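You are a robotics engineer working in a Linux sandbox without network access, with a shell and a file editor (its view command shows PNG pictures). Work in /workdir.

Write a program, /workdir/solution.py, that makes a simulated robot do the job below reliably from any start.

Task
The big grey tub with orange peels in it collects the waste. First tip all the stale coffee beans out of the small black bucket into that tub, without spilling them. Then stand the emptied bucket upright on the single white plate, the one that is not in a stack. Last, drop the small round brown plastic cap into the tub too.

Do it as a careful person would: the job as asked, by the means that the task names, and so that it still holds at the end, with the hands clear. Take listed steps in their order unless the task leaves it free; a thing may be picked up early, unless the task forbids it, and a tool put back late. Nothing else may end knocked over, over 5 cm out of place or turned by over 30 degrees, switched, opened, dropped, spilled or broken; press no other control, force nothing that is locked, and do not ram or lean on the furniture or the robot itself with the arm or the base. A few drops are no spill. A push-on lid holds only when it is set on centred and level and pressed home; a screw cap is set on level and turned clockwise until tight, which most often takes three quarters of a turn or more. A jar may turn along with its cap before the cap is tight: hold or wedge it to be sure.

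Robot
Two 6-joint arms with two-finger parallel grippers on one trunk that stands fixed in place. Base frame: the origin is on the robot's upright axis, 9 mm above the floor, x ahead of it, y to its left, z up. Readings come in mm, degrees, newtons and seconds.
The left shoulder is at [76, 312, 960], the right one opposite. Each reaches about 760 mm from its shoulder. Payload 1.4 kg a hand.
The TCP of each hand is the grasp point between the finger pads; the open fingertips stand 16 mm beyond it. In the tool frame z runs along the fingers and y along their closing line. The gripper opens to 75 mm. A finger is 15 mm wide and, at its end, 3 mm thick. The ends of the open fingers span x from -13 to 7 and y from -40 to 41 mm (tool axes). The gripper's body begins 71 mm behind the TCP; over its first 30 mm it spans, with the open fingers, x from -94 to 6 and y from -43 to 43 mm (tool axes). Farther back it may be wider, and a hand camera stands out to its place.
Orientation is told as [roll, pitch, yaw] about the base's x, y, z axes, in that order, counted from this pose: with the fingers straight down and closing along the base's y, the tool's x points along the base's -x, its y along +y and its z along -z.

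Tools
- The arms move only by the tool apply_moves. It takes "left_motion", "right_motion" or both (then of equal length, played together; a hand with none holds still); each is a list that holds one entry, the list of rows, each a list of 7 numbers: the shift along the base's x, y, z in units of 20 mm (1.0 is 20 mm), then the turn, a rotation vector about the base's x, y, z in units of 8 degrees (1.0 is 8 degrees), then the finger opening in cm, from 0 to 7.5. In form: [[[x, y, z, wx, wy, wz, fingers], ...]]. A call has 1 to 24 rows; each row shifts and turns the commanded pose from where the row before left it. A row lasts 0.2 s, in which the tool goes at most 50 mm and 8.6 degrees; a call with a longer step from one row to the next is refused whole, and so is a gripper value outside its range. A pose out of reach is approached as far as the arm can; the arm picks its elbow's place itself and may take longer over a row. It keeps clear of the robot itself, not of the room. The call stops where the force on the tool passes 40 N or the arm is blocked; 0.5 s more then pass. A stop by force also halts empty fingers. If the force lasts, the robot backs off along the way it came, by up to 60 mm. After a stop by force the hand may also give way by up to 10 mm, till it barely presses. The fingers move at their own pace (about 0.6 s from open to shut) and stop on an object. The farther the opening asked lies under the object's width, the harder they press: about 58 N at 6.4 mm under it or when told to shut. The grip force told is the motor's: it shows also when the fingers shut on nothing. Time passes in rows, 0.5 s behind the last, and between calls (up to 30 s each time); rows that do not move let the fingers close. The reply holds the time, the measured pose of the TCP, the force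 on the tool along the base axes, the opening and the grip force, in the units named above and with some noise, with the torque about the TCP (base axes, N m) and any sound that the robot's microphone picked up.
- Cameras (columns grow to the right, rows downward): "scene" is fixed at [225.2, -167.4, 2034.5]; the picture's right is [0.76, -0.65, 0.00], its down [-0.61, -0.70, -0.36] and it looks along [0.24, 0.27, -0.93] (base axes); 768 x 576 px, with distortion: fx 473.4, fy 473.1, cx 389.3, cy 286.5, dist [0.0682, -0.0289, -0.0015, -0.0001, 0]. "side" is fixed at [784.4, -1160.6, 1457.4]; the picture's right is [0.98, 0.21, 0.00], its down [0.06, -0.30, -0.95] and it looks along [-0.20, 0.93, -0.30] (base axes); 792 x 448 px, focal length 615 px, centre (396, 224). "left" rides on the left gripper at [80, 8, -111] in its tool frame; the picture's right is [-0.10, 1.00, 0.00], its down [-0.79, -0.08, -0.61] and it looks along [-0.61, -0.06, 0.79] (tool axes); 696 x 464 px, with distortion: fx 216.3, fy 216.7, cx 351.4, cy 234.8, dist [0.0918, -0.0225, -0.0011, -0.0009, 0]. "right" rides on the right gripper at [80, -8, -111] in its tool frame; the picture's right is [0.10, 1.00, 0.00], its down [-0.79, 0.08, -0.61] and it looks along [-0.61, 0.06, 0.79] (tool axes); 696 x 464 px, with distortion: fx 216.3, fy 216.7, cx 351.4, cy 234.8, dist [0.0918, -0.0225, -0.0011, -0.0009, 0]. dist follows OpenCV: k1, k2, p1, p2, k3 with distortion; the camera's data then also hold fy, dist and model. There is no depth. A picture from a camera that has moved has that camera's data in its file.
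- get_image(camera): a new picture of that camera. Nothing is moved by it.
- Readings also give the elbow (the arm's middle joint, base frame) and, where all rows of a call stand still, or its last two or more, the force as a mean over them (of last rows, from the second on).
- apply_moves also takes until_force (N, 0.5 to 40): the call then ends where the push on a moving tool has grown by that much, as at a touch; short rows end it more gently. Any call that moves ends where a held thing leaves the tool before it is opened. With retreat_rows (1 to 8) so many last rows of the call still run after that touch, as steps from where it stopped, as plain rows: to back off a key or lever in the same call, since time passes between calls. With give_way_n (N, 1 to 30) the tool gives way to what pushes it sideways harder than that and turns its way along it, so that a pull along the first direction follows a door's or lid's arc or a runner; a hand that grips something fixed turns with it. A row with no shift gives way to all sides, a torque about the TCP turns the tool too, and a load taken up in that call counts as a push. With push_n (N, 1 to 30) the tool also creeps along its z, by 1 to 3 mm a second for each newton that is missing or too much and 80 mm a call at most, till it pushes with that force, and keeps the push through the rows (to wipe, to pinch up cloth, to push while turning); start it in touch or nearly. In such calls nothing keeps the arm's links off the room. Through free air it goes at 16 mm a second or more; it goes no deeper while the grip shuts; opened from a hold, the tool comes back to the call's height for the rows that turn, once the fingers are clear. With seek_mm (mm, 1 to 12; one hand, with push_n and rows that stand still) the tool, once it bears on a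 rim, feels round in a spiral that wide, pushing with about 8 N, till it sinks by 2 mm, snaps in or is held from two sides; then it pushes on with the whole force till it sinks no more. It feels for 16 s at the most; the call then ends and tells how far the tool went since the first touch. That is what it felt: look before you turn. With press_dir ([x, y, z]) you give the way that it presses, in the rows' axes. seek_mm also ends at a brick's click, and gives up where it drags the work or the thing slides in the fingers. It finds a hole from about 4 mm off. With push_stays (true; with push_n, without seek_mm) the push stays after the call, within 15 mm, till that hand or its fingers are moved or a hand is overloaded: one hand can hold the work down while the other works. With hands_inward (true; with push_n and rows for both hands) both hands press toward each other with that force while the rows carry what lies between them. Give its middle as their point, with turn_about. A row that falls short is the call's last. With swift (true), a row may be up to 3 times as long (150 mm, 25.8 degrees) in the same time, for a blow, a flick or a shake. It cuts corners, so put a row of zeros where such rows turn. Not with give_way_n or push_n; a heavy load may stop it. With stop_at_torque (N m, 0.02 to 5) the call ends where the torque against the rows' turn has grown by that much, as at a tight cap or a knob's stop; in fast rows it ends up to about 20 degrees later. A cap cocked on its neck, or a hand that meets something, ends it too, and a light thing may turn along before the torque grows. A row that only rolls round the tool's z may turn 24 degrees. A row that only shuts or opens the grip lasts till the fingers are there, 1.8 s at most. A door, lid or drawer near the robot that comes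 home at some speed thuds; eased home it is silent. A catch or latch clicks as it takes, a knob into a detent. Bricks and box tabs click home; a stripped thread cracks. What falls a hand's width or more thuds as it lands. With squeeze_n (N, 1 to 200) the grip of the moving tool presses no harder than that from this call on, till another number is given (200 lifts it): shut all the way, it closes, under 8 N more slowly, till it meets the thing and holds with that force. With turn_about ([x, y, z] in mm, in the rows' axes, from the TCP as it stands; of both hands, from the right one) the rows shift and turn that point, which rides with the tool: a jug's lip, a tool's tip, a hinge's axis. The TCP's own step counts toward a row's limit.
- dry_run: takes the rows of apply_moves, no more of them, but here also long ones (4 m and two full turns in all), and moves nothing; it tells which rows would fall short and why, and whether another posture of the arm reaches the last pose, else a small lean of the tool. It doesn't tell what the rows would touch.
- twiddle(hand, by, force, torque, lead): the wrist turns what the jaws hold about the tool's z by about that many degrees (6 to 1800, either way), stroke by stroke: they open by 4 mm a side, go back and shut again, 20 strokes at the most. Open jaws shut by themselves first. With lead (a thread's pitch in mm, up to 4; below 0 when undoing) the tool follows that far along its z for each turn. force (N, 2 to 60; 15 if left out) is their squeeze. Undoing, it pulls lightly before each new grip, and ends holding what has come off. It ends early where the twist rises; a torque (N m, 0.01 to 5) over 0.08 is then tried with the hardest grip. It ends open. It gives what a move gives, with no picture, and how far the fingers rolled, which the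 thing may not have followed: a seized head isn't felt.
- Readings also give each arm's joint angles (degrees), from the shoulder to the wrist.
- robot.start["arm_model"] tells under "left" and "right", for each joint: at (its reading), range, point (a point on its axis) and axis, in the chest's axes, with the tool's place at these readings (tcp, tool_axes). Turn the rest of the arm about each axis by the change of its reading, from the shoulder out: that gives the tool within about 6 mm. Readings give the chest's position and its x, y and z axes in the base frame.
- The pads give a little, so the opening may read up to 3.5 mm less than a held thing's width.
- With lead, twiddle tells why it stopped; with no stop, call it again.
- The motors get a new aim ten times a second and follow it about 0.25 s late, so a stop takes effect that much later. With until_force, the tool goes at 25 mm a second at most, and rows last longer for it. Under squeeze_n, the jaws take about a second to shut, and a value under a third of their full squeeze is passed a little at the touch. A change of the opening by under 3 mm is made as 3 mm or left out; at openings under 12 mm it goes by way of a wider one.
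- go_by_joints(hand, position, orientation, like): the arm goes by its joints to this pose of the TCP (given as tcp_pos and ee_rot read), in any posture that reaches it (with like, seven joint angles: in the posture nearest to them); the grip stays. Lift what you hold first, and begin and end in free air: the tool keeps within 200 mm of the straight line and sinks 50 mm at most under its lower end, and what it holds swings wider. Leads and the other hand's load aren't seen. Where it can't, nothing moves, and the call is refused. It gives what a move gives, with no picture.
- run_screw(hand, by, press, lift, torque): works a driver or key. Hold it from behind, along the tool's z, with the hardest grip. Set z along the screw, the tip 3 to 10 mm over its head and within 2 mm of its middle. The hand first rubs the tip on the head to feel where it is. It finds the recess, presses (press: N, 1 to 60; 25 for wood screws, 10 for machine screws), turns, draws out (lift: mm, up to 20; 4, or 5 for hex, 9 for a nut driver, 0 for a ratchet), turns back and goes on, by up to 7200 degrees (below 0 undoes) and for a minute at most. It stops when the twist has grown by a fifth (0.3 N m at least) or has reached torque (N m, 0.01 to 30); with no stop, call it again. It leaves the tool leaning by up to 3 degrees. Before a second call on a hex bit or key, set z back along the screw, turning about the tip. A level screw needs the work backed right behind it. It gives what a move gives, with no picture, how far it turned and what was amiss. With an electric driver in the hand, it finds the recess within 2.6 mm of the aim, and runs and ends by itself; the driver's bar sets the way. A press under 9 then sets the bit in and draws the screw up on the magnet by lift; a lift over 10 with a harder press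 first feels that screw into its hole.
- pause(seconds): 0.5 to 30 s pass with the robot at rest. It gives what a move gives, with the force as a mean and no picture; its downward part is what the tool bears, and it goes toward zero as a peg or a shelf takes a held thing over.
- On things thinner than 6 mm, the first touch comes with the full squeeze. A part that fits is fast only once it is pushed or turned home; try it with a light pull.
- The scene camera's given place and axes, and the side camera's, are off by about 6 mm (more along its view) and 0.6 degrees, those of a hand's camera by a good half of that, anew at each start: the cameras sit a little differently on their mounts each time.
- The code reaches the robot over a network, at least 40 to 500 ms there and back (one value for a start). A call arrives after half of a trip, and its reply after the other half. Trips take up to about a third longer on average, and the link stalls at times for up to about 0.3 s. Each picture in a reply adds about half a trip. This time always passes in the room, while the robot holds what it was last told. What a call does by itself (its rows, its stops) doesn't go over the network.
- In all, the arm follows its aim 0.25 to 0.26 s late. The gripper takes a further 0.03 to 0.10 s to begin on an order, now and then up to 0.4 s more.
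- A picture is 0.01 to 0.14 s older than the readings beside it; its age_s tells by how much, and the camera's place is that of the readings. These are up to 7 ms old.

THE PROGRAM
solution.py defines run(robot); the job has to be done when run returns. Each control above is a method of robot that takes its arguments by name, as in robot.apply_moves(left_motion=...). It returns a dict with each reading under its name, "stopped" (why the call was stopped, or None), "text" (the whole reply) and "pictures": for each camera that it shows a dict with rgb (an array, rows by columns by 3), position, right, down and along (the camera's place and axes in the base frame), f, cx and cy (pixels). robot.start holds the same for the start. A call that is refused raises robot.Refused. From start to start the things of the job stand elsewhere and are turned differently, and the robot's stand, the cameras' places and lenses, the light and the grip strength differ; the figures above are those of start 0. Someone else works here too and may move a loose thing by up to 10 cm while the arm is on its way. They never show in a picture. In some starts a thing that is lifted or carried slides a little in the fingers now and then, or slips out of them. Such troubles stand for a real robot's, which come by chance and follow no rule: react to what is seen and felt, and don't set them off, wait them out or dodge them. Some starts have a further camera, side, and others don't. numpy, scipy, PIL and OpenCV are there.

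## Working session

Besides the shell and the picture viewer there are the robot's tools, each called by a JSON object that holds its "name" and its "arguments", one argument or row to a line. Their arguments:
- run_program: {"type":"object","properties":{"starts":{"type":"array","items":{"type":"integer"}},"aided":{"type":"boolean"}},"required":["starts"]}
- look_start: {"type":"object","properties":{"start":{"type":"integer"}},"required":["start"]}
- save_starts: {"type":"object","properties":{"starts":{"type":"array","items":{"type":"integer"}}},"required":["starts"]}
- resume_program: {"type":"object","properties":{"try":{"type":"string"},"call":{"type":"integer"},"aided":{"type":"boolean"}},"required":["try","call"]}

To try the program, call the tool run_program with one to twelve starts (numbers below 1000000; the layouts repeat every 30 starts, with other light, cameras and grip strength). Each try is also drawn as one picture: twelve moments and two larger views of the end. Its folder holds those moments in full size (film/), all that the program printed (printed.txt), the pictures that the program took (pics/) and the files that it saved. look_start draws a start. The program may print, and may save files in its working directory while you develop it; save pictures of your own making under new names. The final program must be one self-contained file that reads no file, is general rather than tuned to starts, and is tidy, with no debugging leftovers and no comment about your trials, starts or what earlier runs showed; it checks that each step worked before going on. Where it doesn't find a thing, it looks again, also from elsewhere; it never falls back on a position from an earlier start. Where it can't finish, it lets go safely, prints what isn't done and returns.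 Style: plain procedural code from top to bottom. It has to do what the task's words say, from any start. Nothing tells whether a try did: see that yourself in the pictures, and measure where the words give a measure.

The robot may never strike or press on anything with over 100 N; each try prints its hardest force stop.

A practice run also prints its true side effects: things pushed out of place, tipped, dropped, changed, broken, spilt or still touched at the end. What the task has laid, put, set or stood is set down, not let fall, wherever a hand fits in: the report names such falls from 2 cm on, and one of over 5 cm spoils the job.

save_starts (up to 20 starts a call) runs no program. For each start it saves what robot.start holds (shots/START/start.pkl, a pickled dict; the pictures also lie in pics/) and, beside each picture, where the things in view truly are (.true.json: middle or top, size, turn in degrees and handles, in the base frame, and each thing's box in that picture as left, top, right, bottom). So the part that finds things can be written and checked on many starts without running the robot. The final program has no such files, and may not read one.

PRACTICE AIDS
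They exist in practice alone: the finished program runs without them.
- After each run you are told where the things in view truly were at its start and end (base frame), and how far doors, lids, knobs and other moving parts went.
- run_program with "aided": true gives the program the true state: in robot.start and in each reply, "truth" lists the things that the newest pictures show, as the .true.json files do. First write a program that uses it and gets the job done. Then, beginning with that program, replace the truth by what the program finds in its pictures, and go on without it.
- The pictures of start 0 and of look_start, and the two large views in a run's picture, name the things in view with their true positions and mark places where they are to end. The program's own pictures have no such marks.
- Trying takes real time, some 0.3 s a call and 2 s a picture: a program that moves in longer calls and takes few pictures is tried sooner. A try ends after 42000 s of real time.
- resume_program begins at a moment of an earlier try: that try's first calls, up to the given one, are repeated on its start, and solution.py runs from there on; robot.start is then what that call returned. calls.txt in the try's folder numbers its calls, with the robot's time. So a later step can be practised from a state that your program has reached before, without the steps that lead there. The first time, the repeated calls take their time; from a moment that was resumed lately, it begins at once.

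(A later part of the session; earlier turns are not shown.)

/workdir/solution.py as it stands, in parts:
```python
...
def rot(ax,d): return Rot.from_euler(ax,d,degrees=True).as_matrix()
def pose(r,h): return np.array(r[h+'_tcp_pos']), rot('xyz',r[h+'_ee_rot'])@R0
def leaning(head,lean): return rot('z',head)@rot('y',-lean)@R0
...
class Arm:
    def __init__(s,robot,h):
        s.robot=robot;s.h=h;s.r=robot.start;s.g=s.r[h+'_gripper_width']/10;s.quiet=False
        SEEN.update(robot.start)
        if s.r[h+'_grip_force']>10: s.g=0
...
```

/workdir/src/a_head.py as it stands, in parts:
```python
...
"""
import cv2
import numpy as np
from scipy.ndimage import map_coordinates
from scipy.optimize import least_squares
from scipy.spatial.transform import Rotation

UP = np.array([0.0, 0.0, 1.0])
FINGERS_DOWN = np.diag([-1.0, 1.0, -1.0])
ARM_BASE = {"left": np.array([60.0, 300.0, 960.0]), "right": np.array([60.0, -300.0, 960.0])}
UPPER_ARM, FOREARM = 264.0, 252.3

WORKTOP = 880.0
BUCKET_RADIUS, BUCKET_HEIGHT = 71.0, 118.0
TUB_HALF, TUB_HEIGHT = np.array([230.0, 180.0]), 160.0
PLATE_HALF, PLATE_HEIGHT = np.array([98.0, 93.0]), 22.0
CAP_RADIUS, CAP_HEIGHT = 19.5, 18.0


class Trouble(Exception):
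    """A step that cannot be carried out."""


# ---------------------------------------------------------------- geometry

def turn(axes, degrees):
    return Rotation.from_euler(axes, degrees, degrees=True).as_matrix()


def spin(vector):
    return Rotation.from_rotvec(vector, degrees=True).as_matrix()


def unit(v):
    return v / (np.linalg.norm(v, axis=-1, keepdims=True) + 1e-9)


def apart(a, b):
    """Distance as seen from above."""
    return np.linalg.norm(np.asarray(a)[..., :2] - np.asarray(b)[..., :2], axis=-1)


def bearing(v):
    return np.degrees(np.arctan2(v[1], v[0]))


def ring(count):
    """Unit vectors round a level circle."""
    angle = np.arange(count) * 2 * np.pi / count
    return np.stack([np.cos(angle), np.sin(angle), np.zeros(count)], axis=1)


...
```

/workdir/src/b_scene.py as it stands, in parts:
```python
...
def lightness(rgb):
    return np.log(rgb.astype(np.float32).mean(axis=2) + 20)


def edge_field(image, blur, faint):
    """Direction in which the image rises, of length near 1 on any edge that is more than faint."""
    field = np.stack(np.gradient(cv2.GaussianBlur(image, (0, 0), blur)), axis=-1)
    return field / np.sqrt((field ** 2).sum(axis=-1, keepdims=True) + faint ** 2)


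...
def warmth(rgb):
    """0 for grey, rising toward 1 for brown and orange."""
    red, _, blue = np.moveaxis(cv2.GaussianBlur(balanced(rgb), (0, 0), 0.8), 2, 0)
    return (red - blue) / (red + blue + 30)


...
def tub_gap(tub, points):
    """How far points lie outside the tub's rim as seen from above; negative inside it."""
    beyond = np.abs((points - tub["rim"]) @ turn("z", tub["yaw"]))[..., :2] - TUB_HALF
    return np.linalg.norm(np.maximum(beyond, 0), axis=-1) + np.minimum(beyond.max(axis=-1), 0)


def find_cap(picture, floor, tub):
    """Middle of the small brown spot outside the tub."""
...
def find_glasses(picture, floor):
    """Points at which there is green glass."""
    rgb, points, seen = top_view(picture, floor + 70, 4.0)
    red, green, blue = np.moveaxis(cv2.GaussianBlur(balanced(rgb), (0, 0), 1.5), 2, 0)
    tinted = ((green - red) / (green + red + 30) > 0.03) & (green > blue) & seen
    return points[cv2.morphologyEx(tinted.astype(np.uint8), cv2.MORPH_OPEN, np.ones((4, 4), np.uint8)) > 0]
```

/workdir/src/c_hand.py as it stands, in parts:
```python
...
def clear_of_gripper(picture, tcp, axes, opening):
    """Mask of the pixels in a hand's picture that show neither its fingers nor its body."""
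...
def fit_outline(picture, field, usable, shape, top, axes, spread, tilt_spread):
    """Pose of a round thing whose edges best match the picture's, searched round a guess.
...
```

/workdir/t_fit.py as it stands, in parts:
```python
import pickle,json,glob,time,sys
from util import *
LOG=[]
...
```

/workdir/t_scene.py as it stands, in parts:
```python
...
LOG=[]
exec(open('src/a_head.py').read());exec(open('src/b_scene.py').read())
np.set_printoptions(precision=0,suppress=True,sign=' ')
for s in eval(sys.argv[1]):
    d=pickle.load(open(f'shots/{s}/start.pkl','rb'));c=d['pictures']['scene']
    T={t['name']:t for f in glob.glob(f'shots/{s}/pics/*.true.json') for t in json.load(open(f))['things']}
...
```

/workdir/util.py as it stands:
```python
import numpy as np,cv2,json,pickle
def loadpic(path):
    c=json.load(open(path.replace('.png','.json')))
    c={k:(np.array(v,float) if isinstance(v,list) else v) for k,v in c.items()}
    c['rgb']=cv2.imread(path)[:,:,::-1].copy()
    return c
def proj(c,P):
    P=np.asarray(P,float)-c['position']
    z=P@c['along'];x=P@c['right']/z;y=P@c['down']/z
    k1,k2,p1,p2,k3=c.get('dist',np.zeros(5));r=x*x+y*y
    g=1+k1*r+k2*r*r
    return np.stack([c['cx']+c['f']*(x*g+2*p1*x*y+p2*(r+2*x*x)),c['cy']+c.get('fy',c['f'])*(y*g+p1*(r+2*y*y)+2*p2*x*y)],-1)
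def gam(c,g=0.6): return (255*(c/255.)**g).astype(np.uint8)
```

```bash
cd /workdir; python3 - <<'E'
s=open('src/a_head.py').read()
s=s.replace('''import cv2
import numpy as np
from scipy.ndimage import map_coordinates
from scipy.optimize import least_squares
''','''from itertools import product
from types import SimpleNamespace

import cv2
import numpy as np
''')
s=s.replace('''WORKTOP = 880.0
''','''# The worktop's nominal height only seeds the search; each hand measures it with its own camera.
WORKTOP = 880.0
''')
s=s.replace('''CAP_RADIUS, CAP_HEIGHT = 19.5, 18.0
''','''CAP_RADIUS, CAP_HEIGHT = 19.5, 18.0

# Round things: each wall from (radius, height) to (radius, height), and the radii of the top's edges.
BUCKET = {"walls": (((71.0, -2.0), (70.6, -39.3)), ((58.5, -40.0), (44.0, -117.0))), "top": (70.2, 65.3)}
CAP = {"walls": (((19.3, -1.0), (19.3, -18.0)),), "top": (18.8,)}

OPEN_FOR_WALL, OPEN_FOR_CAP = 44.0, 68.0
# Wrist pitch, yaw and roll that swing the bucket under the hand till its mouth faces down.
TIPPING = ((-10, 10, -30), (-15, 20, -60), (-10, 30, -88), (0, 38, -103), (18, 50, -104), (36, 60, -104))
''')
open('src/a_head.py','w').write(s)
E
sed -i 's/^from util import \*/from util import *\nfrom scipy.ndimage import map_coordinates/' t_fit.py
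cat > src/d_plan.py <<'E'


# ---------------------------------------------------------------- planning
# A pose is the TCP's place and a matrix whose columns are the tool's axes.

def leaning(heading, lean):
    """Tool axes with the fingers raised by lean from straight down toward a heading."""
    return turn("z", heading) @ turn("y", -lean) @ FINGERS_DOWN


def wrist_axes(azimuth, pitch, yaw, roll):
    return leaning(azimuth, 90 + pitch) @ turn("x", -yaw) @ turn("z", roll)


def posture(hand, tcp, axes):
    """The arm's azimuth, the place of its first wrist joint, and whether the joints allow this pose."""
    wrist = tcp - axes @ [44, 0, 166] - ARM_BASE[hand]
    azimuth = bearing(wrist)
    forward, sideways, upward = axes[:, 2] @ turn("z", azimuth)
    pitch, yaw = bearing([forward, upward]), np.degrees(np.arcsin(sideways))
    roll = bearing(axes[:, 0] @ wrist_axes(azimuth, pitch, yaw, 0))
    joint = np.array([np.hypot(*wrist[:2]) - 20, wrist[2]]) - 74 * unit(np.array([forward, upward]))
    span = np.linalg.norm(joint)
    corner = np.degrees(np.arccos(np.clip((FOREARM ** 2 + span ** 2 - UPPER_ARM ** 2) / (2 * FOREARM * span), -1, 1)))
    bend = bearing(joint) - corner - 13.8 - pitch
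    allowed = 150 < span < 511 and abs(bend) < 80 and abs(yaw) < 75 and abs(roll) < 106
    return azimuth, ARM_BASE[hand] + turn("z", azimuth) @ [joint[0] + 20, 0, joint[1]], allowed


def reachable(hand, poses):
    """Whether the arm can take these poses, with the command raised to make up for its sag."""
    return all(posture(hand, tcp + 20 * UP, axes)[2] for tcp, axes in poses)


def hand_balls(hand, tcp, axes, opening):
    """Middles and radii of balls that cover the camera, the wrist and the fingers."""
    balls = [(80, 0, -111, 22), (35, 0, -111, 14), (-44, 0, -125, 33), (-44, 0, -166, 36)]
    for side, (x, y, z, radius) in product((-1, 1), ((0, 1, 10, 5), (-10, 3, -20, 12), (-10, 8, -62, 17), (-78, 8, -65, 17))):
        balls.append((x, side * (opening / 2 + y), z, radius))
    balls = np.array(balls)
    return np.vstack([tcp + balls[:, :3] @ axes.T, posture(hand, tcp, axes)[1]]), np.append(balls[:, 3], 45)


def clearance(job, hand, poses, opening, bucket=None):
    """Least room that a hand on its way through these poses leaves to the tub, the glasses and a bucket."""
    stations = [hand_balls(hand, tcp, axes, opening) for tcp, axes in poses]
    middles = np.concatenate([np.linspace(a[0], b[0], 5) for a, b in zip(stations, stations[1:])]) - job.shift[hand]
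    obstacles = [(tub_gap(job.tub, middles), TUB_HEIGHT), (glass_gap(job, middles), 90)]
    if bucket is not None:
        obstacles.append((apart(middles, bucket) - BUCKET_RADIUS, BUCKET_HEIGHT + 10))
    gaps = [np.maximum(gap, middles[..., 2] - WORKTOP - height) for gap, height in obstacles]
    return np.min(gaps - stations[0][1])


def glass_gap(job, points):
    return apart(points[..., None, :], job.glasses[::4]).min(axis=-1, initial=1000.0)


def perch(hand, azimuth):
    """A drawn-in pose above all that stands on the worktop."""
    return ARM_BASE[hand] + turn("z", azimuth) @ [280, 0, 200], leaning(azimuth, 48)


def raised(pose, back, up):
    """The pose lifted and drawn back against its heading."""
    tcp, axes = pose
    return tcp + up * UP + back * unit(np.cross(UP, axes[:, 1])), axes


def wall_grip(rim, heading, lean):
    """Pose that pinches the collar's right side, short of the ledge inside it and with the palm off the rim."""
    sin, cos = np.sin(np.radians(lean)), np.cos(np.radians(lean))
    tip_depth = min(27.0, 71 * cos - 7)
    return rim + turn("z", heading) @ [2, -66, 6 * sin + 16 * cos - tip_depth], leaning(heading, lean)


def plan_wall_grip(job, hand, bucket):
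    """Heading and least lean with which a hand gets at the bucket; None if there is none."""
    rim = bucket + job.shift[hand]
    leans = (54, 57, 60, 63, 66, 69, 72, 75) if hand == "left" else (45, 50, 54, 57, 60, 63, 66, 69, 72, 75)
    for room, lean, swing in product((22, 10, 0), leans, (-15, -25, -5, -35, 5, -45, 15)):
        heading = bearing(rim - ARM_BASE[hand]) + swing
        grip = wall_grip(rim, heading, lean)
        way = [raised(grip, 80, 125), raised(grip, 25, 50), raised(grip, 0, 15), grip]
        if reachable(hand, way) and clearance(job, hand, way, OPEN_FOR_WALL) > room:
            return heading, lean
    return None


def bucket_points(pose, hold):
    """Points on the rim, the collar's lower edge and the foot of the held bucket."""
    (tcp, axes), (rim, bucket_axes) = pose, hold
    own = np.vstack([ring(24) * radius + height * UP for wall in BUCKET["walls"] for radius, height in wall])
    return tcp + (rim + own @ bucket_axes.T) @ axes.T


def plan_standing(job, hand, hold, place):
    """Pose in which the held bucket stands upright with its rim at this place; None if there is none."""
    rim = place + job.shift[hand]
    upright = Rotation.align_vectors([UP, [0, 1, 0]], [hold[1][:, 2], [0, 1, 0]], weights=[1000, 1])[0].as_matrix()
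    for room, swing in product((22, 8), (-15, -25, -5, -35, 5, -45, 15)):
        axes = turn("z", bearing(rim - ARM_BASE[hand]) + swing) @ upright
        pose = rim - axes @ hold[0], axes
        way = [raised(pose, 80, 125), raised(pose, 25, 50), pose]
        if reachable(hand, way) and clearance(job, hand, way, OPEN_FOR_WALL) > room:
            return pose
    return None


def carried(hand, pose, hold, height):
    """The pose raised till the bucket's foot is at this height, tilted back only as far as the reach asks."""
    tcp, axes = pose
    for tilt in range(0, 41, 4):
        tilted = spin(-tilt * unit(axes[:, 1] * [1, 1, 0])) @ axes
        pose = tcp + (height - bucket_points((tcp, tilted), hold)[:, 2].min()) * UP, tilted
        if reachable(hand, [raised(pose, 0, 10)]):
            break
    return pose


def free_place(job, giver, hold, taker):
    """A clear place on the worktop where one hand can stand the bucket, as near the next hand as need be."""
    shares = np.array([s for s in product(np.arange(0, 0.9, 0.06), repeat=2) if sum(s) <= 1])
    places = job.bucket + shares @ (np.array([job.plate, job.cap]) - job.bucket) * [1, 1, 0]
    clear = ((tub_gap(job.tub, places) > BUCKET_RADIUS + 30) & (glass_gap(job, places) > BUCKET_RADIUS + 35)
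             & (apart(places, job.plate) > 168) & (apart(places, job.cap) > 92))
    cost = np.maximum(apart(places, ARM_BASE[taker]), 600) + 0.2 * apart(places, job.bucket)
    for place in places[clear][np.argsort(cost[clear])]:
        if plan_standing(job, giver, hold, place) is not None:
            return place
    return job.bucket


def plan_tipping(job, hold):
    """Poses of the left hand that empty the bucket over the tub's middle, all of it staying above the rim."""
    rim = job.tub["rim"] + job.shift["left"]
    outward = unit((rim - ARM_BASE["left"]) * [1, 1, 0])
    for beyond in (0, 20, -20, 40, -40, 60, -60, 80, -80, 100, -100):
        poses = []
        for angles in TIPPING:
            azimuth = bearing(outward)
            for _ in range(12):
                axes = wrist_axes(azimuth, *angles)
                tcp = rim + beyond * outward - axes @ hold[0]
                azimuth = (azimuth + posture("left", tcp, axes)[0]) / 2
            middles, radii = hand_balls("left", tcp, axes, 30)
            lowest = min((middles[:, 2] - radii).min(), bucket_points((tcp, axes), hold)[:, 2].min() + 15)
            poses.append((tcp + (rim[2] + 30 - lowest) * UP, axes))
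        if reachable("left", poses):
            LOG.append(("beyond", beyond))  # DEV
            return poses
    raise Trouble("the tub is out of reach for tipping")


def cap_way(top, heading, lean):
    """Poses from high above the cap down to the grip round it."""
    grip = top + turn("z", heading) @ [-4, 0, 2], leaning(heading, lean)
    return [(raised(grip, 70, 205)[0], leaning(heading, lean + 15)), raised(grip, 20, 55), grip]


def plan_cap_grip(job):
    """Hand, heading and lean for picking up the cap."""
    for room, hand, lean, swing in product((22, 10, 0, -12), ARM_BASE, range(20, 51, 5), (0, 15, -15, 30, -30, 45, -45)):
        top = np.append(job.cap[:2], WORKTOP + CAP_HEIGHT) + job.shift[hand]
        heading = bearing(top - ARM_BASE[hand]) + swing
        way = cap_way(top, heading, lean)
        if reachable(hand, way) and clearance(job, hand, way, OPEN_FOR_CAP, job.bucket) > room and plan_drop(job, hand):
            return hand, heading, lean
    raise Trouble("no hand gets at the cap")


def plan_drop(job, hand):
    """Pose for letting go of the cap well inside the tub's rim; None if there is none."""
    rim = job.tub["rim"] + job.shift[hand]
    outward = unit((rim - ARM_BASE[hand]) * [1, 1, 0])
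    for short, lean in product(range(30, 200, 20), range(35, 86, 10)):
        axes = leaning(bearing(outward), lean)
        tcp = rim - short * outward
        middles, radii = hand_balls(hand, tcp, axes, OPEN_FOR_CAP)
        floors = rim[2] + np.where(tub_gap(job.tub, middles - job.shift[hand]) + radii < -70, -60, 30)
        pose = tcp + (floors - middles[:, 2] + radii).max() * UP, axes
        if tub_gap(job.tub, tcp - job.shift[hand]) < -70 and reachable(hand, [raised(pose, 70, 110), pose]):
            return pose
    return None
E
cat > src/e_move.py <<'E'


# ---------------------------------------------------------------- moving

def pose_of(job, hand):
    return np.array(job.reading[hand + "_tcp_pos"]), turn("xyz", job.reading[hand + "_ee_rot"]) @ FINGERS_DOWN


def width_of(job, hand):
    return job.reading[hand + "_gripper_width"]


def send(job, hand, steps):
    """Play steps of shift and turn; a call that is stopped is a trouble."""
    rows = [[*map(float, step[:3] / 20), *map(float, step[3:] / 8), job.opening[hand] / 10] for step in steps]
    for first in range(0, len(rows), 24):
        job.reading = job.robot.apply_moves(**{hand + "_motion": [rows[first:first + 24]]})
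        dev_reply(job, hand)  # DEV
        if job.reading["stopped"]:
            raise Trouble(f"the {hand} hand was stopped: {job.reading['stopped']}")


def move(job, hand, poses, pace=28.0, turn_pace=6.5):
    """Go through poses. Steps count from the measured pose, so the arm's present sag is made up for."""
    steps = []
    for (tcp, axes), (next_tcp, next_axes) in zip([pose_of(job, hand)] + poses, poses):
        shift, rotation = next_tcp - tcp, Rotation.from_matrix(next_axes @ axes.T).as_rotvec(degrees=True)
        count = int(max(np.linalg.norm(shift) / pace, np.linalg.norm(rotation) / turn_pace)) + 1
        steps += [np.append(shift, rotation) / count] * count
    send(job, hand, steps)
    dev_err(job, hand, poses[-1])  # DEV
    if np.linalg.norm(pose_of(job, hand)[0] - poses[-1][0]) > 60:
        raise Trouble(f"the {hand} hand fell short of its aim")


def settle(job, hand, pose, within=3.0, pace=12.0):
    """Go to a pose and work off what the soft joints leave."""
    for _ in range(4):
        move(job, hand, [pose], pace)
        if np.linalg.norm(pose_of(job, hand)[0] - pose[0]) < within:
            break


def set_fingers(job, hand, opening):
    job.opening[hand] = opening
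    send(job, hand, [np.zeros(6)])


def swing_to(job, hand, azimuth):
    """Poses that draw the arm in and swing it round to an azimuth."""
    now = posture(hand, *pose_of(job, hand))[0]
    return [perch(hand, a) for a in np.linspace(now, azimuth, 2 + int(abs(azimuth - now) / 25))]


def reach_out(job, hand, pose):
    move(job, hand, swing_to(job, hand, posture(hand, *pose)[0]) + [pose])


def park(job, hand):
    """Take a hand up and out of the scene camera's view of the work."""
    tcp, axes = pose_of(job, hand)
    rise = WORKTOP + job.shift[hand][2] + TUB_HEIGHT + 50 - tcp[2]
    if rise > 25:
        inward = (ARM_BASE[hand] - tcp) * [1, 1, 0]
        back = np.clip(np.linalg.norm(inward) - 235, 0, 0.6 * rise)
        tilt = 12 if axes[2, 2] < -0.97 else 0
        move(job, hand, [(tcp + rise * UP + back * unit(inward), spin(tilt * np.cross(UP, unit(inward))) @ axes)])
    move(job, hand, swing_to(job, hand, 50 if hand == "left" else -50))


# ---------------------------------------------------------------- looking

def take_picture(job, camera):
    return dev_picture(job, camera)  # DEV
    return job.robot.get_image(camera=camera)["pictures"][camera]


def survey(job, *names):
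    """Find the named things afresh with the scene camera, failing that with the side camera."""
    finders = {"tub": find_tub, "bucket": find_bucket, "plate": find_plate,
               "cap": lambda picture, floor: find_cap(picture, floor, job.tub)}
    missing = list(names)
    for camera in ["scene", "scene"] + [c for c in ["side"] if c in job.robot.start["pictures"]]:
        picture = take_picture(job, camera)
        if camera == "scene":
            job.glasses = find_glasses(picture, WORKTOP)
        for name in list(missing):
            found = finders[name](picture, WORKTOP)
            dev_found(job, name, found)  # DEV
            if found is None:
                break
            setattr(job, name, found)
            missing.remove(name)
        if not missing:
            return picture
    raise Trouble(f"the {missing[0]} is not to be seen")


def sight_bucket(job, hand, rim, axes, spread, tilt_spread):
    """The bucket's rim and axes as a hand's camera shows them, in the terms of that hand's readings."""
    picture = take_picture(job, hand)
    usable = clear_of_gripper(picture, *pose_of(job, hand), width_of(job, hand))
    field = edge_field(lightness(picture["rgb"]), 1.2, 0.02)
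    for widen in (1, 2):
        found, found_axes, match = fit_outline(picture, field, usable, BUCKET, rim, axes, spread * widen, tilt_spread * widen)
        dev_fit(job, hand, picture, "bucket", rim, axes, spread, tilt_spread, found, found_axes, match)  # DEV
        if match > 0.42:
            return found, found_axes
    raise Trouble(f"the {hand} hand does not see the bucket where it should be")


def sight_hold(job, hand, hold):
    """The held bucket's rim and axes in the tool's frame."""
    if width_of(job, hand) < 1.5:
        raise Trouble("the bucket has left the fingers")
    tcp, axes = pose_of(job, hand)
    rim, bucket_axes = sight_bucket(job, hand, tcp + axes @ hold[0], axes @ hold[1], 8, 5)
    hold = (rim - tcp) @ axes, axes.T @ bucket_axes
    dev_hold(job, hand, hold)  # DEV
    return hold


def grip_depth(hold):
    """How far the fingertips reach below the bucket's rim."""
    return (hold[0] - [6, 0, 16]) @ hold[1][:, 2]


def sight_cap(job, hand, top, spread):
    """The middle of the cap's top as a hand's camera shows it, in the terms of that hand's readings."""
    picture = take_picture(job, hand)
    usable = clear_of_gripper(picture, *pose_of(job, hand), width_of(job, hand))
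    field = edge_field(-np.minimum(warmth(picture["rgb"]), 0.3), 1.0, 0.03)
    found, found_axes, match = fit_outline(picture, field, usable, CAP, top, np.eye(3), spread, 3)
    dev_fit(job, hand, picture, "cap", top, np.eye(3), spread, 3, found, found_axes, match)  # DEV
    if match < 0.2:
        raise Trouble(f"the {hand} hand does not see the cap where it should be")
    return found
E
cat > src/f_job.py <<'E'


# ---------------------------------------------------------------- the bucket

def pick_bucket(job, hand):
    """Pinch the bucket's wall and lift it a little."""
    plan = plan_wall_grip(job, hand, job.bucket)
    if plan is None:
        raise Trouble(f"the {hand} hand does not get at the bucket")
    print("plan", hand, plan)  # DEV
    rim = job.bucket + job.shift[hand]
    job.opening[hand] = OPEN_FOR_WALL
    reach_out(job, hand, raised(wall_grip(rim, *plan), 80, 125))
    rim, axes = sight_bucket(job, hand, rim, np.eye(3), 22, 4)
    settle(job, hand, raised(wall_grip(rim, *plan), 25, 55), 6, 20)
    rim, axes = sight_bucket(job, hand, rim, axes, 10, 3)
    settle(job, hand, raised(wall_grip(rim, *plan), 0, 4), 4)
    rim, axes = sight_bucket(job, hand, rim, axes, 6, 3)
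    job.shift[hand] = rim - job.bucket
    for higher in (0, 4, 8):
        settle(job, hand, raised(wall_grip(rim, *plan), 0, higher), 2.5)
        set_fingers(job, hand, 0)
        if width_of(job, hand) < 7.5:
            break
        set_fingers(job, hand, OPEN_FOR_WALL)
        rim, axes = sight_bucket(job, hand, rim, axes, 6, 3)
    else:
        raise Trouble("the fingers do not shut cleanly on the bucket's wall")
    tcp, tool = pose_of(job, hand)
    job.hold = (rim - tcp) @ tool, tool.T @ axes
    settle(job, hand, carried(hand, (tcp, tool), job.hold, rim[2] - BUCKET_HEIGHT + 25), 8, 8)
    job.hold = sight_hold(job, hand, job.hold)


def stand_bucket(job, hand, place):
    pose = plan_standing(job, hand, job.hold, place)
    if pose is None:
        raise Trouble("no reach")
    floor = place[2] + job.shift[hand][2] - BUCKET_HEIGHT
    settle(job, hand, carried(hand, pose, job.hold, floor + 40), 5, 20)
    job.hold = sight_hold(job, hand, job.hold)
    pose = plan_standing(job, hand, job.hold, place) or pose
    take_picture(job, "scene")  # DEV
    settle(job, hand, raised(pose, 0, 14))
    lag = 0.0
    for step in (16, 6, 6, 6, 6, 6, 6):
        before = pose_of(job, hand)[0][2]
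        send(job, hand, [np.append(-step / 3 * UP, np.zeros(3))] * 3)
        lag += step - (before - pose_of(job, hand)[0][2])
        print("   down", step, round(lag, 1), round(pose_of(job, hand)[0][2] - pose[0][2], 1), job.reading[hand + "_wrist_force"], job.reading[hand + "_ft_torque"], dev_truth(job.reading, "table bin"))  # DEV
        if lag > 12:
            break
    send(job, hand, [np.append(4 * UP, np.zeros(3))])
    set_fingers(job, hand, 34)
    print("   opened", pose_of(job, hand)[0] - pose[0], dev_truth(job.reading, "table bin"))  # DEV
    pose = pose_of(job, hand)
    move(job, hand, [raised(pose, 25, 60), raised(pose, 85, 135)], 15)
    park(job, hand)


def tip_beans(job):
    pick_bucket(job, "left")
    height = job.tub["rim"][2] + job.shift["left"][2] + 40
    start = pose_of(job, "left")
    move(job, "left", [carried("left", start, job.hold, h) for h in (height - 90, height)], 20, 4)
    job.hold = sight_hold(job, "left", job.hold)
    poses = plan_tipping(job, job.hold)
    move(job, "left", [raised(poses[0], 0, 25)], 20, 4)
    take_picture(job, "scene")  # DEV
    move(job, "left", poses[1:2], 12, 4)
    for pose in poses[2:]:
        move(job, "left", [pose], 10, 2.5)
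        take_picture(job, "scene")  # DEV
        take_picture(job, "side")  # DEV
    move(job, "left", poses[-2:0:-1] + [raised(poses[0], 0, 35)])
    take_picture(job, "scene")  # DEV
    job.hold = sight_hold(job, "left", job.hold)
    place = free_place(job, "left", job.hold, "right")
    pose = plan_standing(job, "left", job.hold, place)
    move(job, "left", [carried("left", pose, job.hold, h) for h in (height, height - 80)], 20, 5)
    stand_bucket(job, "left", place)


def bucket_to_plate(job):
    survey(job, "tub", "bucket", "plate", "cap")
    pick_bucket(job, "right")
    place = np.append(job.plate[:2], WORKTOP + BUCKET_HEIGHT + 6)
    height = WORKTOP + job.shift["right"][2] + 55
    pose = plan_standing(job, "right", job.hold, place)
    move(job, "right", [carried("right", p, job.hold, height) for p in (pose_of(job, "right"), pose)], 18, 4)
    stand_bucket(job, "right", place)


def drop_cap(job):
    survey(job, "tub", "bucket", "plate", "cap")
    hand, heading, lean = plan_cap_grip(job)
    print("cap plan", hand, heading, lean)  # DEV
    top = np.append(job.cap[:2], WORKTOP + CAP_HEIGHT) + job.shift[hand]
    job.opening[hand] = OPEN_FOR_CAP
    way = cap_way(top, heading, lean)
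    reach_out(job, hand, way[0])
    settle(job, hand, way[1], 8, 20)
    top = sight_cap(job, hand, top, 12)
    settle(job, hand, raised(cap_way(top, heading, lean)[2], 0, 22))
    top = sight_cap(job, hand, top, 6)
    way = cap_way(top, heading, lean)
    settle(job, hand, way[2])
    sight_cap(job, hand, top, 6)  # DEV
    set_fingers(job, hand, 0)
    move(job, hand, way[1::-1], 20)
    take_picture(job, hand)  # DEV
    pose = plan_drop(job, hand)
    move(job, hand, [raised(pose, 70, 110), pose], 22)
    set_fingers(job, hand, OPEN_FOR_CAP)
    take_picture(job, hand)  # DEV
    park(job, hand)
    take_picture(job, "scene")  # DEV


def run(robot):
    job = SimpleNamespace(robot=robot, reading=robot.start, hold=None,
                          opening={hand: OPEN_FOR_WALL for hand in ARM_BASE},
                          shift={hand: np.zeros(3) for hand in ARM_BASE})
    try:
        for hand in ARM_BASE:
            park(job, hand)
        survey(job, "tub", "bucket", "plate", "cap")
        tip_beans(job)
        bucket_to_plate(job)
        drop_cap(job)
    except Trouble as trouble:
        print("Not done:", trouble)
E
cat > src/z_dev.py <<'E'


import pickle
LOG = []
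SEEN = set()
COUNT = [0]
np.set_printoptions(precision=1, suppress=True, linewidth=200)
_print = print
_out = []
def print(*a):
    with open('log.txt', 'a') as f: _print(*a, file=f)
    if isinstance(a[0], str) and a[0][:1].isupper(): _print(*a)
def dev_truth(r, name):
    t = [t for t in r.get('truth', []) if t['name'] == name]
    return (t[0]['centre'], t[0].get('tilt'), t[0].get('foot_top_z')) if t else ''
def dev_reply(job, hand):
    r = job.reading
    for k in r:
        if k not in job.robot.start and 'allow' not in k and 'mean' not in k and 'tcp' not in k and '_' not in k and 'chest' not in k and k != 'time': print('  !!', r['time'], k, r[k])
def dev_err(job, hand, pose):
    q, Q = pose_of(job, hand); r = job.reading
    print('  mv', r['time'], hand, q, 'err', q - pose[0], Rotation.from_matrix(Q @ pose[1].T).as_rotvec(degrees=True), 'F', r[hand + '_wrist_force'], 'w', width_of(job, hand), np.round(r[hand + '_joint angles']).astype(int)[[0, 1, 3, 4, 5, 6]])
def dev_picture(job, camera):
    r = job.robot.get_image(camera=camera)
    job.last = r
    print('  pic', camera, dev_truth(r, 'table bin'), dev_truth(r, 'lid'))
    return r['pictures'][camera]
def dev_found(job, name, found):
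    print('found', name, found, [(n, round(float(v), 2)) for n, v, *_ in LOG[-2:]])
def dev_fit(job, hand, picture, name, top, axes, spread, tilt, found, found_axes, match):
    COUNT[0] += 1
    print('fit', COUNT[0], name, hand, found, 'moved', found - top, 'tilt', np.degrees(found_axes[:2, 2]), 'match %.2f' % match)
    im = (255 * (picture['rgb'][:, :, ::-1] / 255.) ** .65).astype(np.uint8).copy()
    for q, s in zip(*LOG[-1][2:]):
        if s: cv2.circle(im, tuple(q.round().astype(int)), 1, (0, 0, 255), -1)
    cv2.imwrite('fit%02d.jpg' % COUNT[0], im[::-1, ::-1])
    pickle.dump(dict(picture=picture, name=name, hand=hand, top=top, axes=axes, spread=spread, tilt=tilt, found=found, found_axes=found_axes, match=match, pose=pose_of(job, hand), width=width_of(job, hand)), open('fit%02d.pkl' % COUNT[0], 'wb'))
def dev_hold(job, hand, hold):
    print('hold', hand, hold[0], 'up', (hold[1][:, 2] * 100).round(), 'depth %.1f' % grip_depth(hold), 'w', width_of(job, hand))
E
cat > build.py <<'E'
import glob,sys
final=len(sys.argv)>1
s=''.join(open(f).read() for f in sorted(glob.glob('src/*.py')) if not(final and 'z_dev' in f))
if final: s=''.join(l for l in s.splitlines(True) if '# DEV' not in l)
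open('solution.py','w').write(s)
E
cat > t_plan.py <<'E'
import json,glob,time,builtins
from solution import *
print=builtins.print
for s in range(30):
    T={t['name']:t for f in glob.glob(f'shots/{s}/pics/*.true.json') for t in json.load(open(f))['things']}
    d=pickle.load(open(f'shots/{s}/start.pkl','rb'))
    P=lambda n,h:np.array([*T[n]['centre'][:2],880.+h])
    job=SimpleNamespace(shift={h:np.array([0,0,15.]) for h in ARM_BASE},tub=dict(rim=P('bussing tub',160),yaw=T['bussing tub']['yaw']),bucket=P('table bin',118),plate=P('breakfast plate',22),cap=P('lid',13),glasses=find_glasses(d['pictures']['scene'],880.))
    t=time.time()
    pl=plan_wall_grip(job,'left',job.bucket);pr=plan_wall_grip(job,'right',job.bucket)
    rim=job.bucket+job.shift['left'];g=wall_grip(rim,*pl);hold=((rim-g[0])@g[1],g[1].T)
    c=[carried('left',g,hold,h) for h in (920,1005,1095)]
    try: tp=plan_tipping(job,hold);b=LOG[-1][1];tl=[int(np.degrees(np.arccos((p[1]@hold[1])[2,2]))) for p in tp];gap=max(tub_gap(job.tub,bucket_points(p,hold)).max() for p in tp);ok=reachable('left',c+[raised(tp[0],0,35)])
    except Trouble: b=tl=None
    fp=free_place(job,'left',hold,'right');pr2=plan_wall_grip(job,'right',fp)
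    cp=plan_cap_grip(job);dr=plan_drop(job,cp[0])
    print(s,'L',int(pl[0]),pl[1],'R',pr and pr[1],'->',pr2 and pr2[1],(fp-job.bucket)[:2].round(),'direct',plan_standing(job,'left',hold,P('breakfast plate',124)) is not None,'tip',b,tl[-1],int(gap),ok,'cap',cp[0],int(cp[1]),cp[2],(dr[0]-job.tub['rim']).round(),'%.1f'%(time.time()-t))
E
python3 build.py; python3 t_plan.py
```

```text
0 L -28 54 R 60 -> 50 [-58. -20.] direct False tip 0 136 -86 True cap left -33 20 [-30.  -2.  93.] 0.0
1 L -25 54 R 66 -> 54 [-61. -40.] direct False tip 0 136 -81 True cap left 2 30 [-30.  -3.  69.] 0.0
2 L -39 66 R 50 -> 50 [0. 0.] direct False tip -80 138 -72 True cap left -10 40 [-30.   5. 137.] 0.1
3 L -25 57 R 72 -> 50 [-101.  -54.] direct False tip 0 137 -80 False cap left -30 20 [-30.  -3. 116.] 0.0
4 L -40 54 R 45 -> 45 [0. 0.] direct False tip -20 136 -82 True cap left -11 35 [-30.   3. 116.] 0.1
5 L -45 54 R 50 -> 50 [-8.  2.] direct False tip 0 136 -57 True cap left -19 30 [-30.  -5.  93.] 0.0
6 L -41 54 R 57 -> 50 [-42. -28.] direct False tip -20 136 -82 True cap left -19 25 [-30.  -1. 116.] 0.1
7 L -26 60 R 50 -> 50 [ -8. -15.] direct False tip 0 138 -67 True cap left -13 30 [-30.   3.  69.] 0.0
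8 L -49 63 R 50 -> 50 [0. 0.] direct False tip -60 138 -73 True cap left -13 45 [-30.   2. 137.] 0.1
9 L -51 54 R 45 -> 45 [0. 0.] direct False tip -40 136 -84 False cap left -12 50 [-30.   3. 116.] 0.1
10 L -24 54 R 50 -> 50 [ -8. -18.] direct False tip 0 136 -75 True cap left -8 30 [-30.   2.  69.] 0.0
11 L -37 54 R 45 -> 45 [0. 0.] direct False tip 0 136 -68 True cap left -14 30 [-30.   0.  93.] 0.0
12 L -38 60 R 50 -> 50 [0. 0.] direct False tip 0 138 -68 True cap left -9 30 [-30.   2.  93.] 0.0
13 L -32 54 R 54 -> 50 [-16. -16.] direct False tip -20 136 -81 True cap left -3 45 [-30.  -1. 116.] 0.1
14 L -31 54 R 45 -> 45 [ -3. -13.] direct False tip 0 136 -56 True cap left -17 30 [-30.   1.  69.] 0.0
15 L -45 57 R 54 -> 50 [-14. -12.] direct False tip -40 137 -78 True cap left -34 25 [-30.  -0. 116.] 0.1
16 L -42 54 R 45 -> 45 [0. 0.] direct False tip 0 136 -73 True cap left -32 30 [-30.   4.  69.] 0.0
17 L -39 54 R 57 -> 50 [-44. -33.] direct False tip -40 136 -83 False cap left 0 30 [-30.  -2. 116.] 0.1
18 L -39 69 R 50 -> 50 [-16.   3.] direct False tip -20 138 -62 False cap left -9 40 [-30.   3. 116.] 0.1
19 L -46 72 R 57 -> 50 [-35. -26.] direct False tip -20 138 -67 False cap left -38 35 [-30.   3. 116.] 0.1
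20 L -36 63 R 54 -> 50 [-29. -14.] direct False tip -40 138 -72 True cap left -41 25 [-30.   4. 116.] 0.1
21 L -27 54 R 60 -> 50 [-64. -22.] direct False tip 0 136 -87 True cap left -34 20 [-30.  -2.  93.] 0.0Traceback (most recent call last):
  File "/workdir/t_plan.py", line 17, in <module>
    print(s,'L',int(pl[0]),pl[1],'R',pr and pr[1],'->',pr2 and pr2[1],(fp-job.bucket)[:2].round(),'direct',plan_standing(job,'left',hold,P('breakfast plate',124)) is not None,'tip',b,tl[-1],int(gap),ok,'cap',cp[0],int(cp[1]),cp[2],(dr[0]-job.tub['rim']).round(),'%.1f'%(time.time()-t))
                                                                                                                                                                                       ~~^^^^
TypeError: 'NoneType' object is not subscriptable
```

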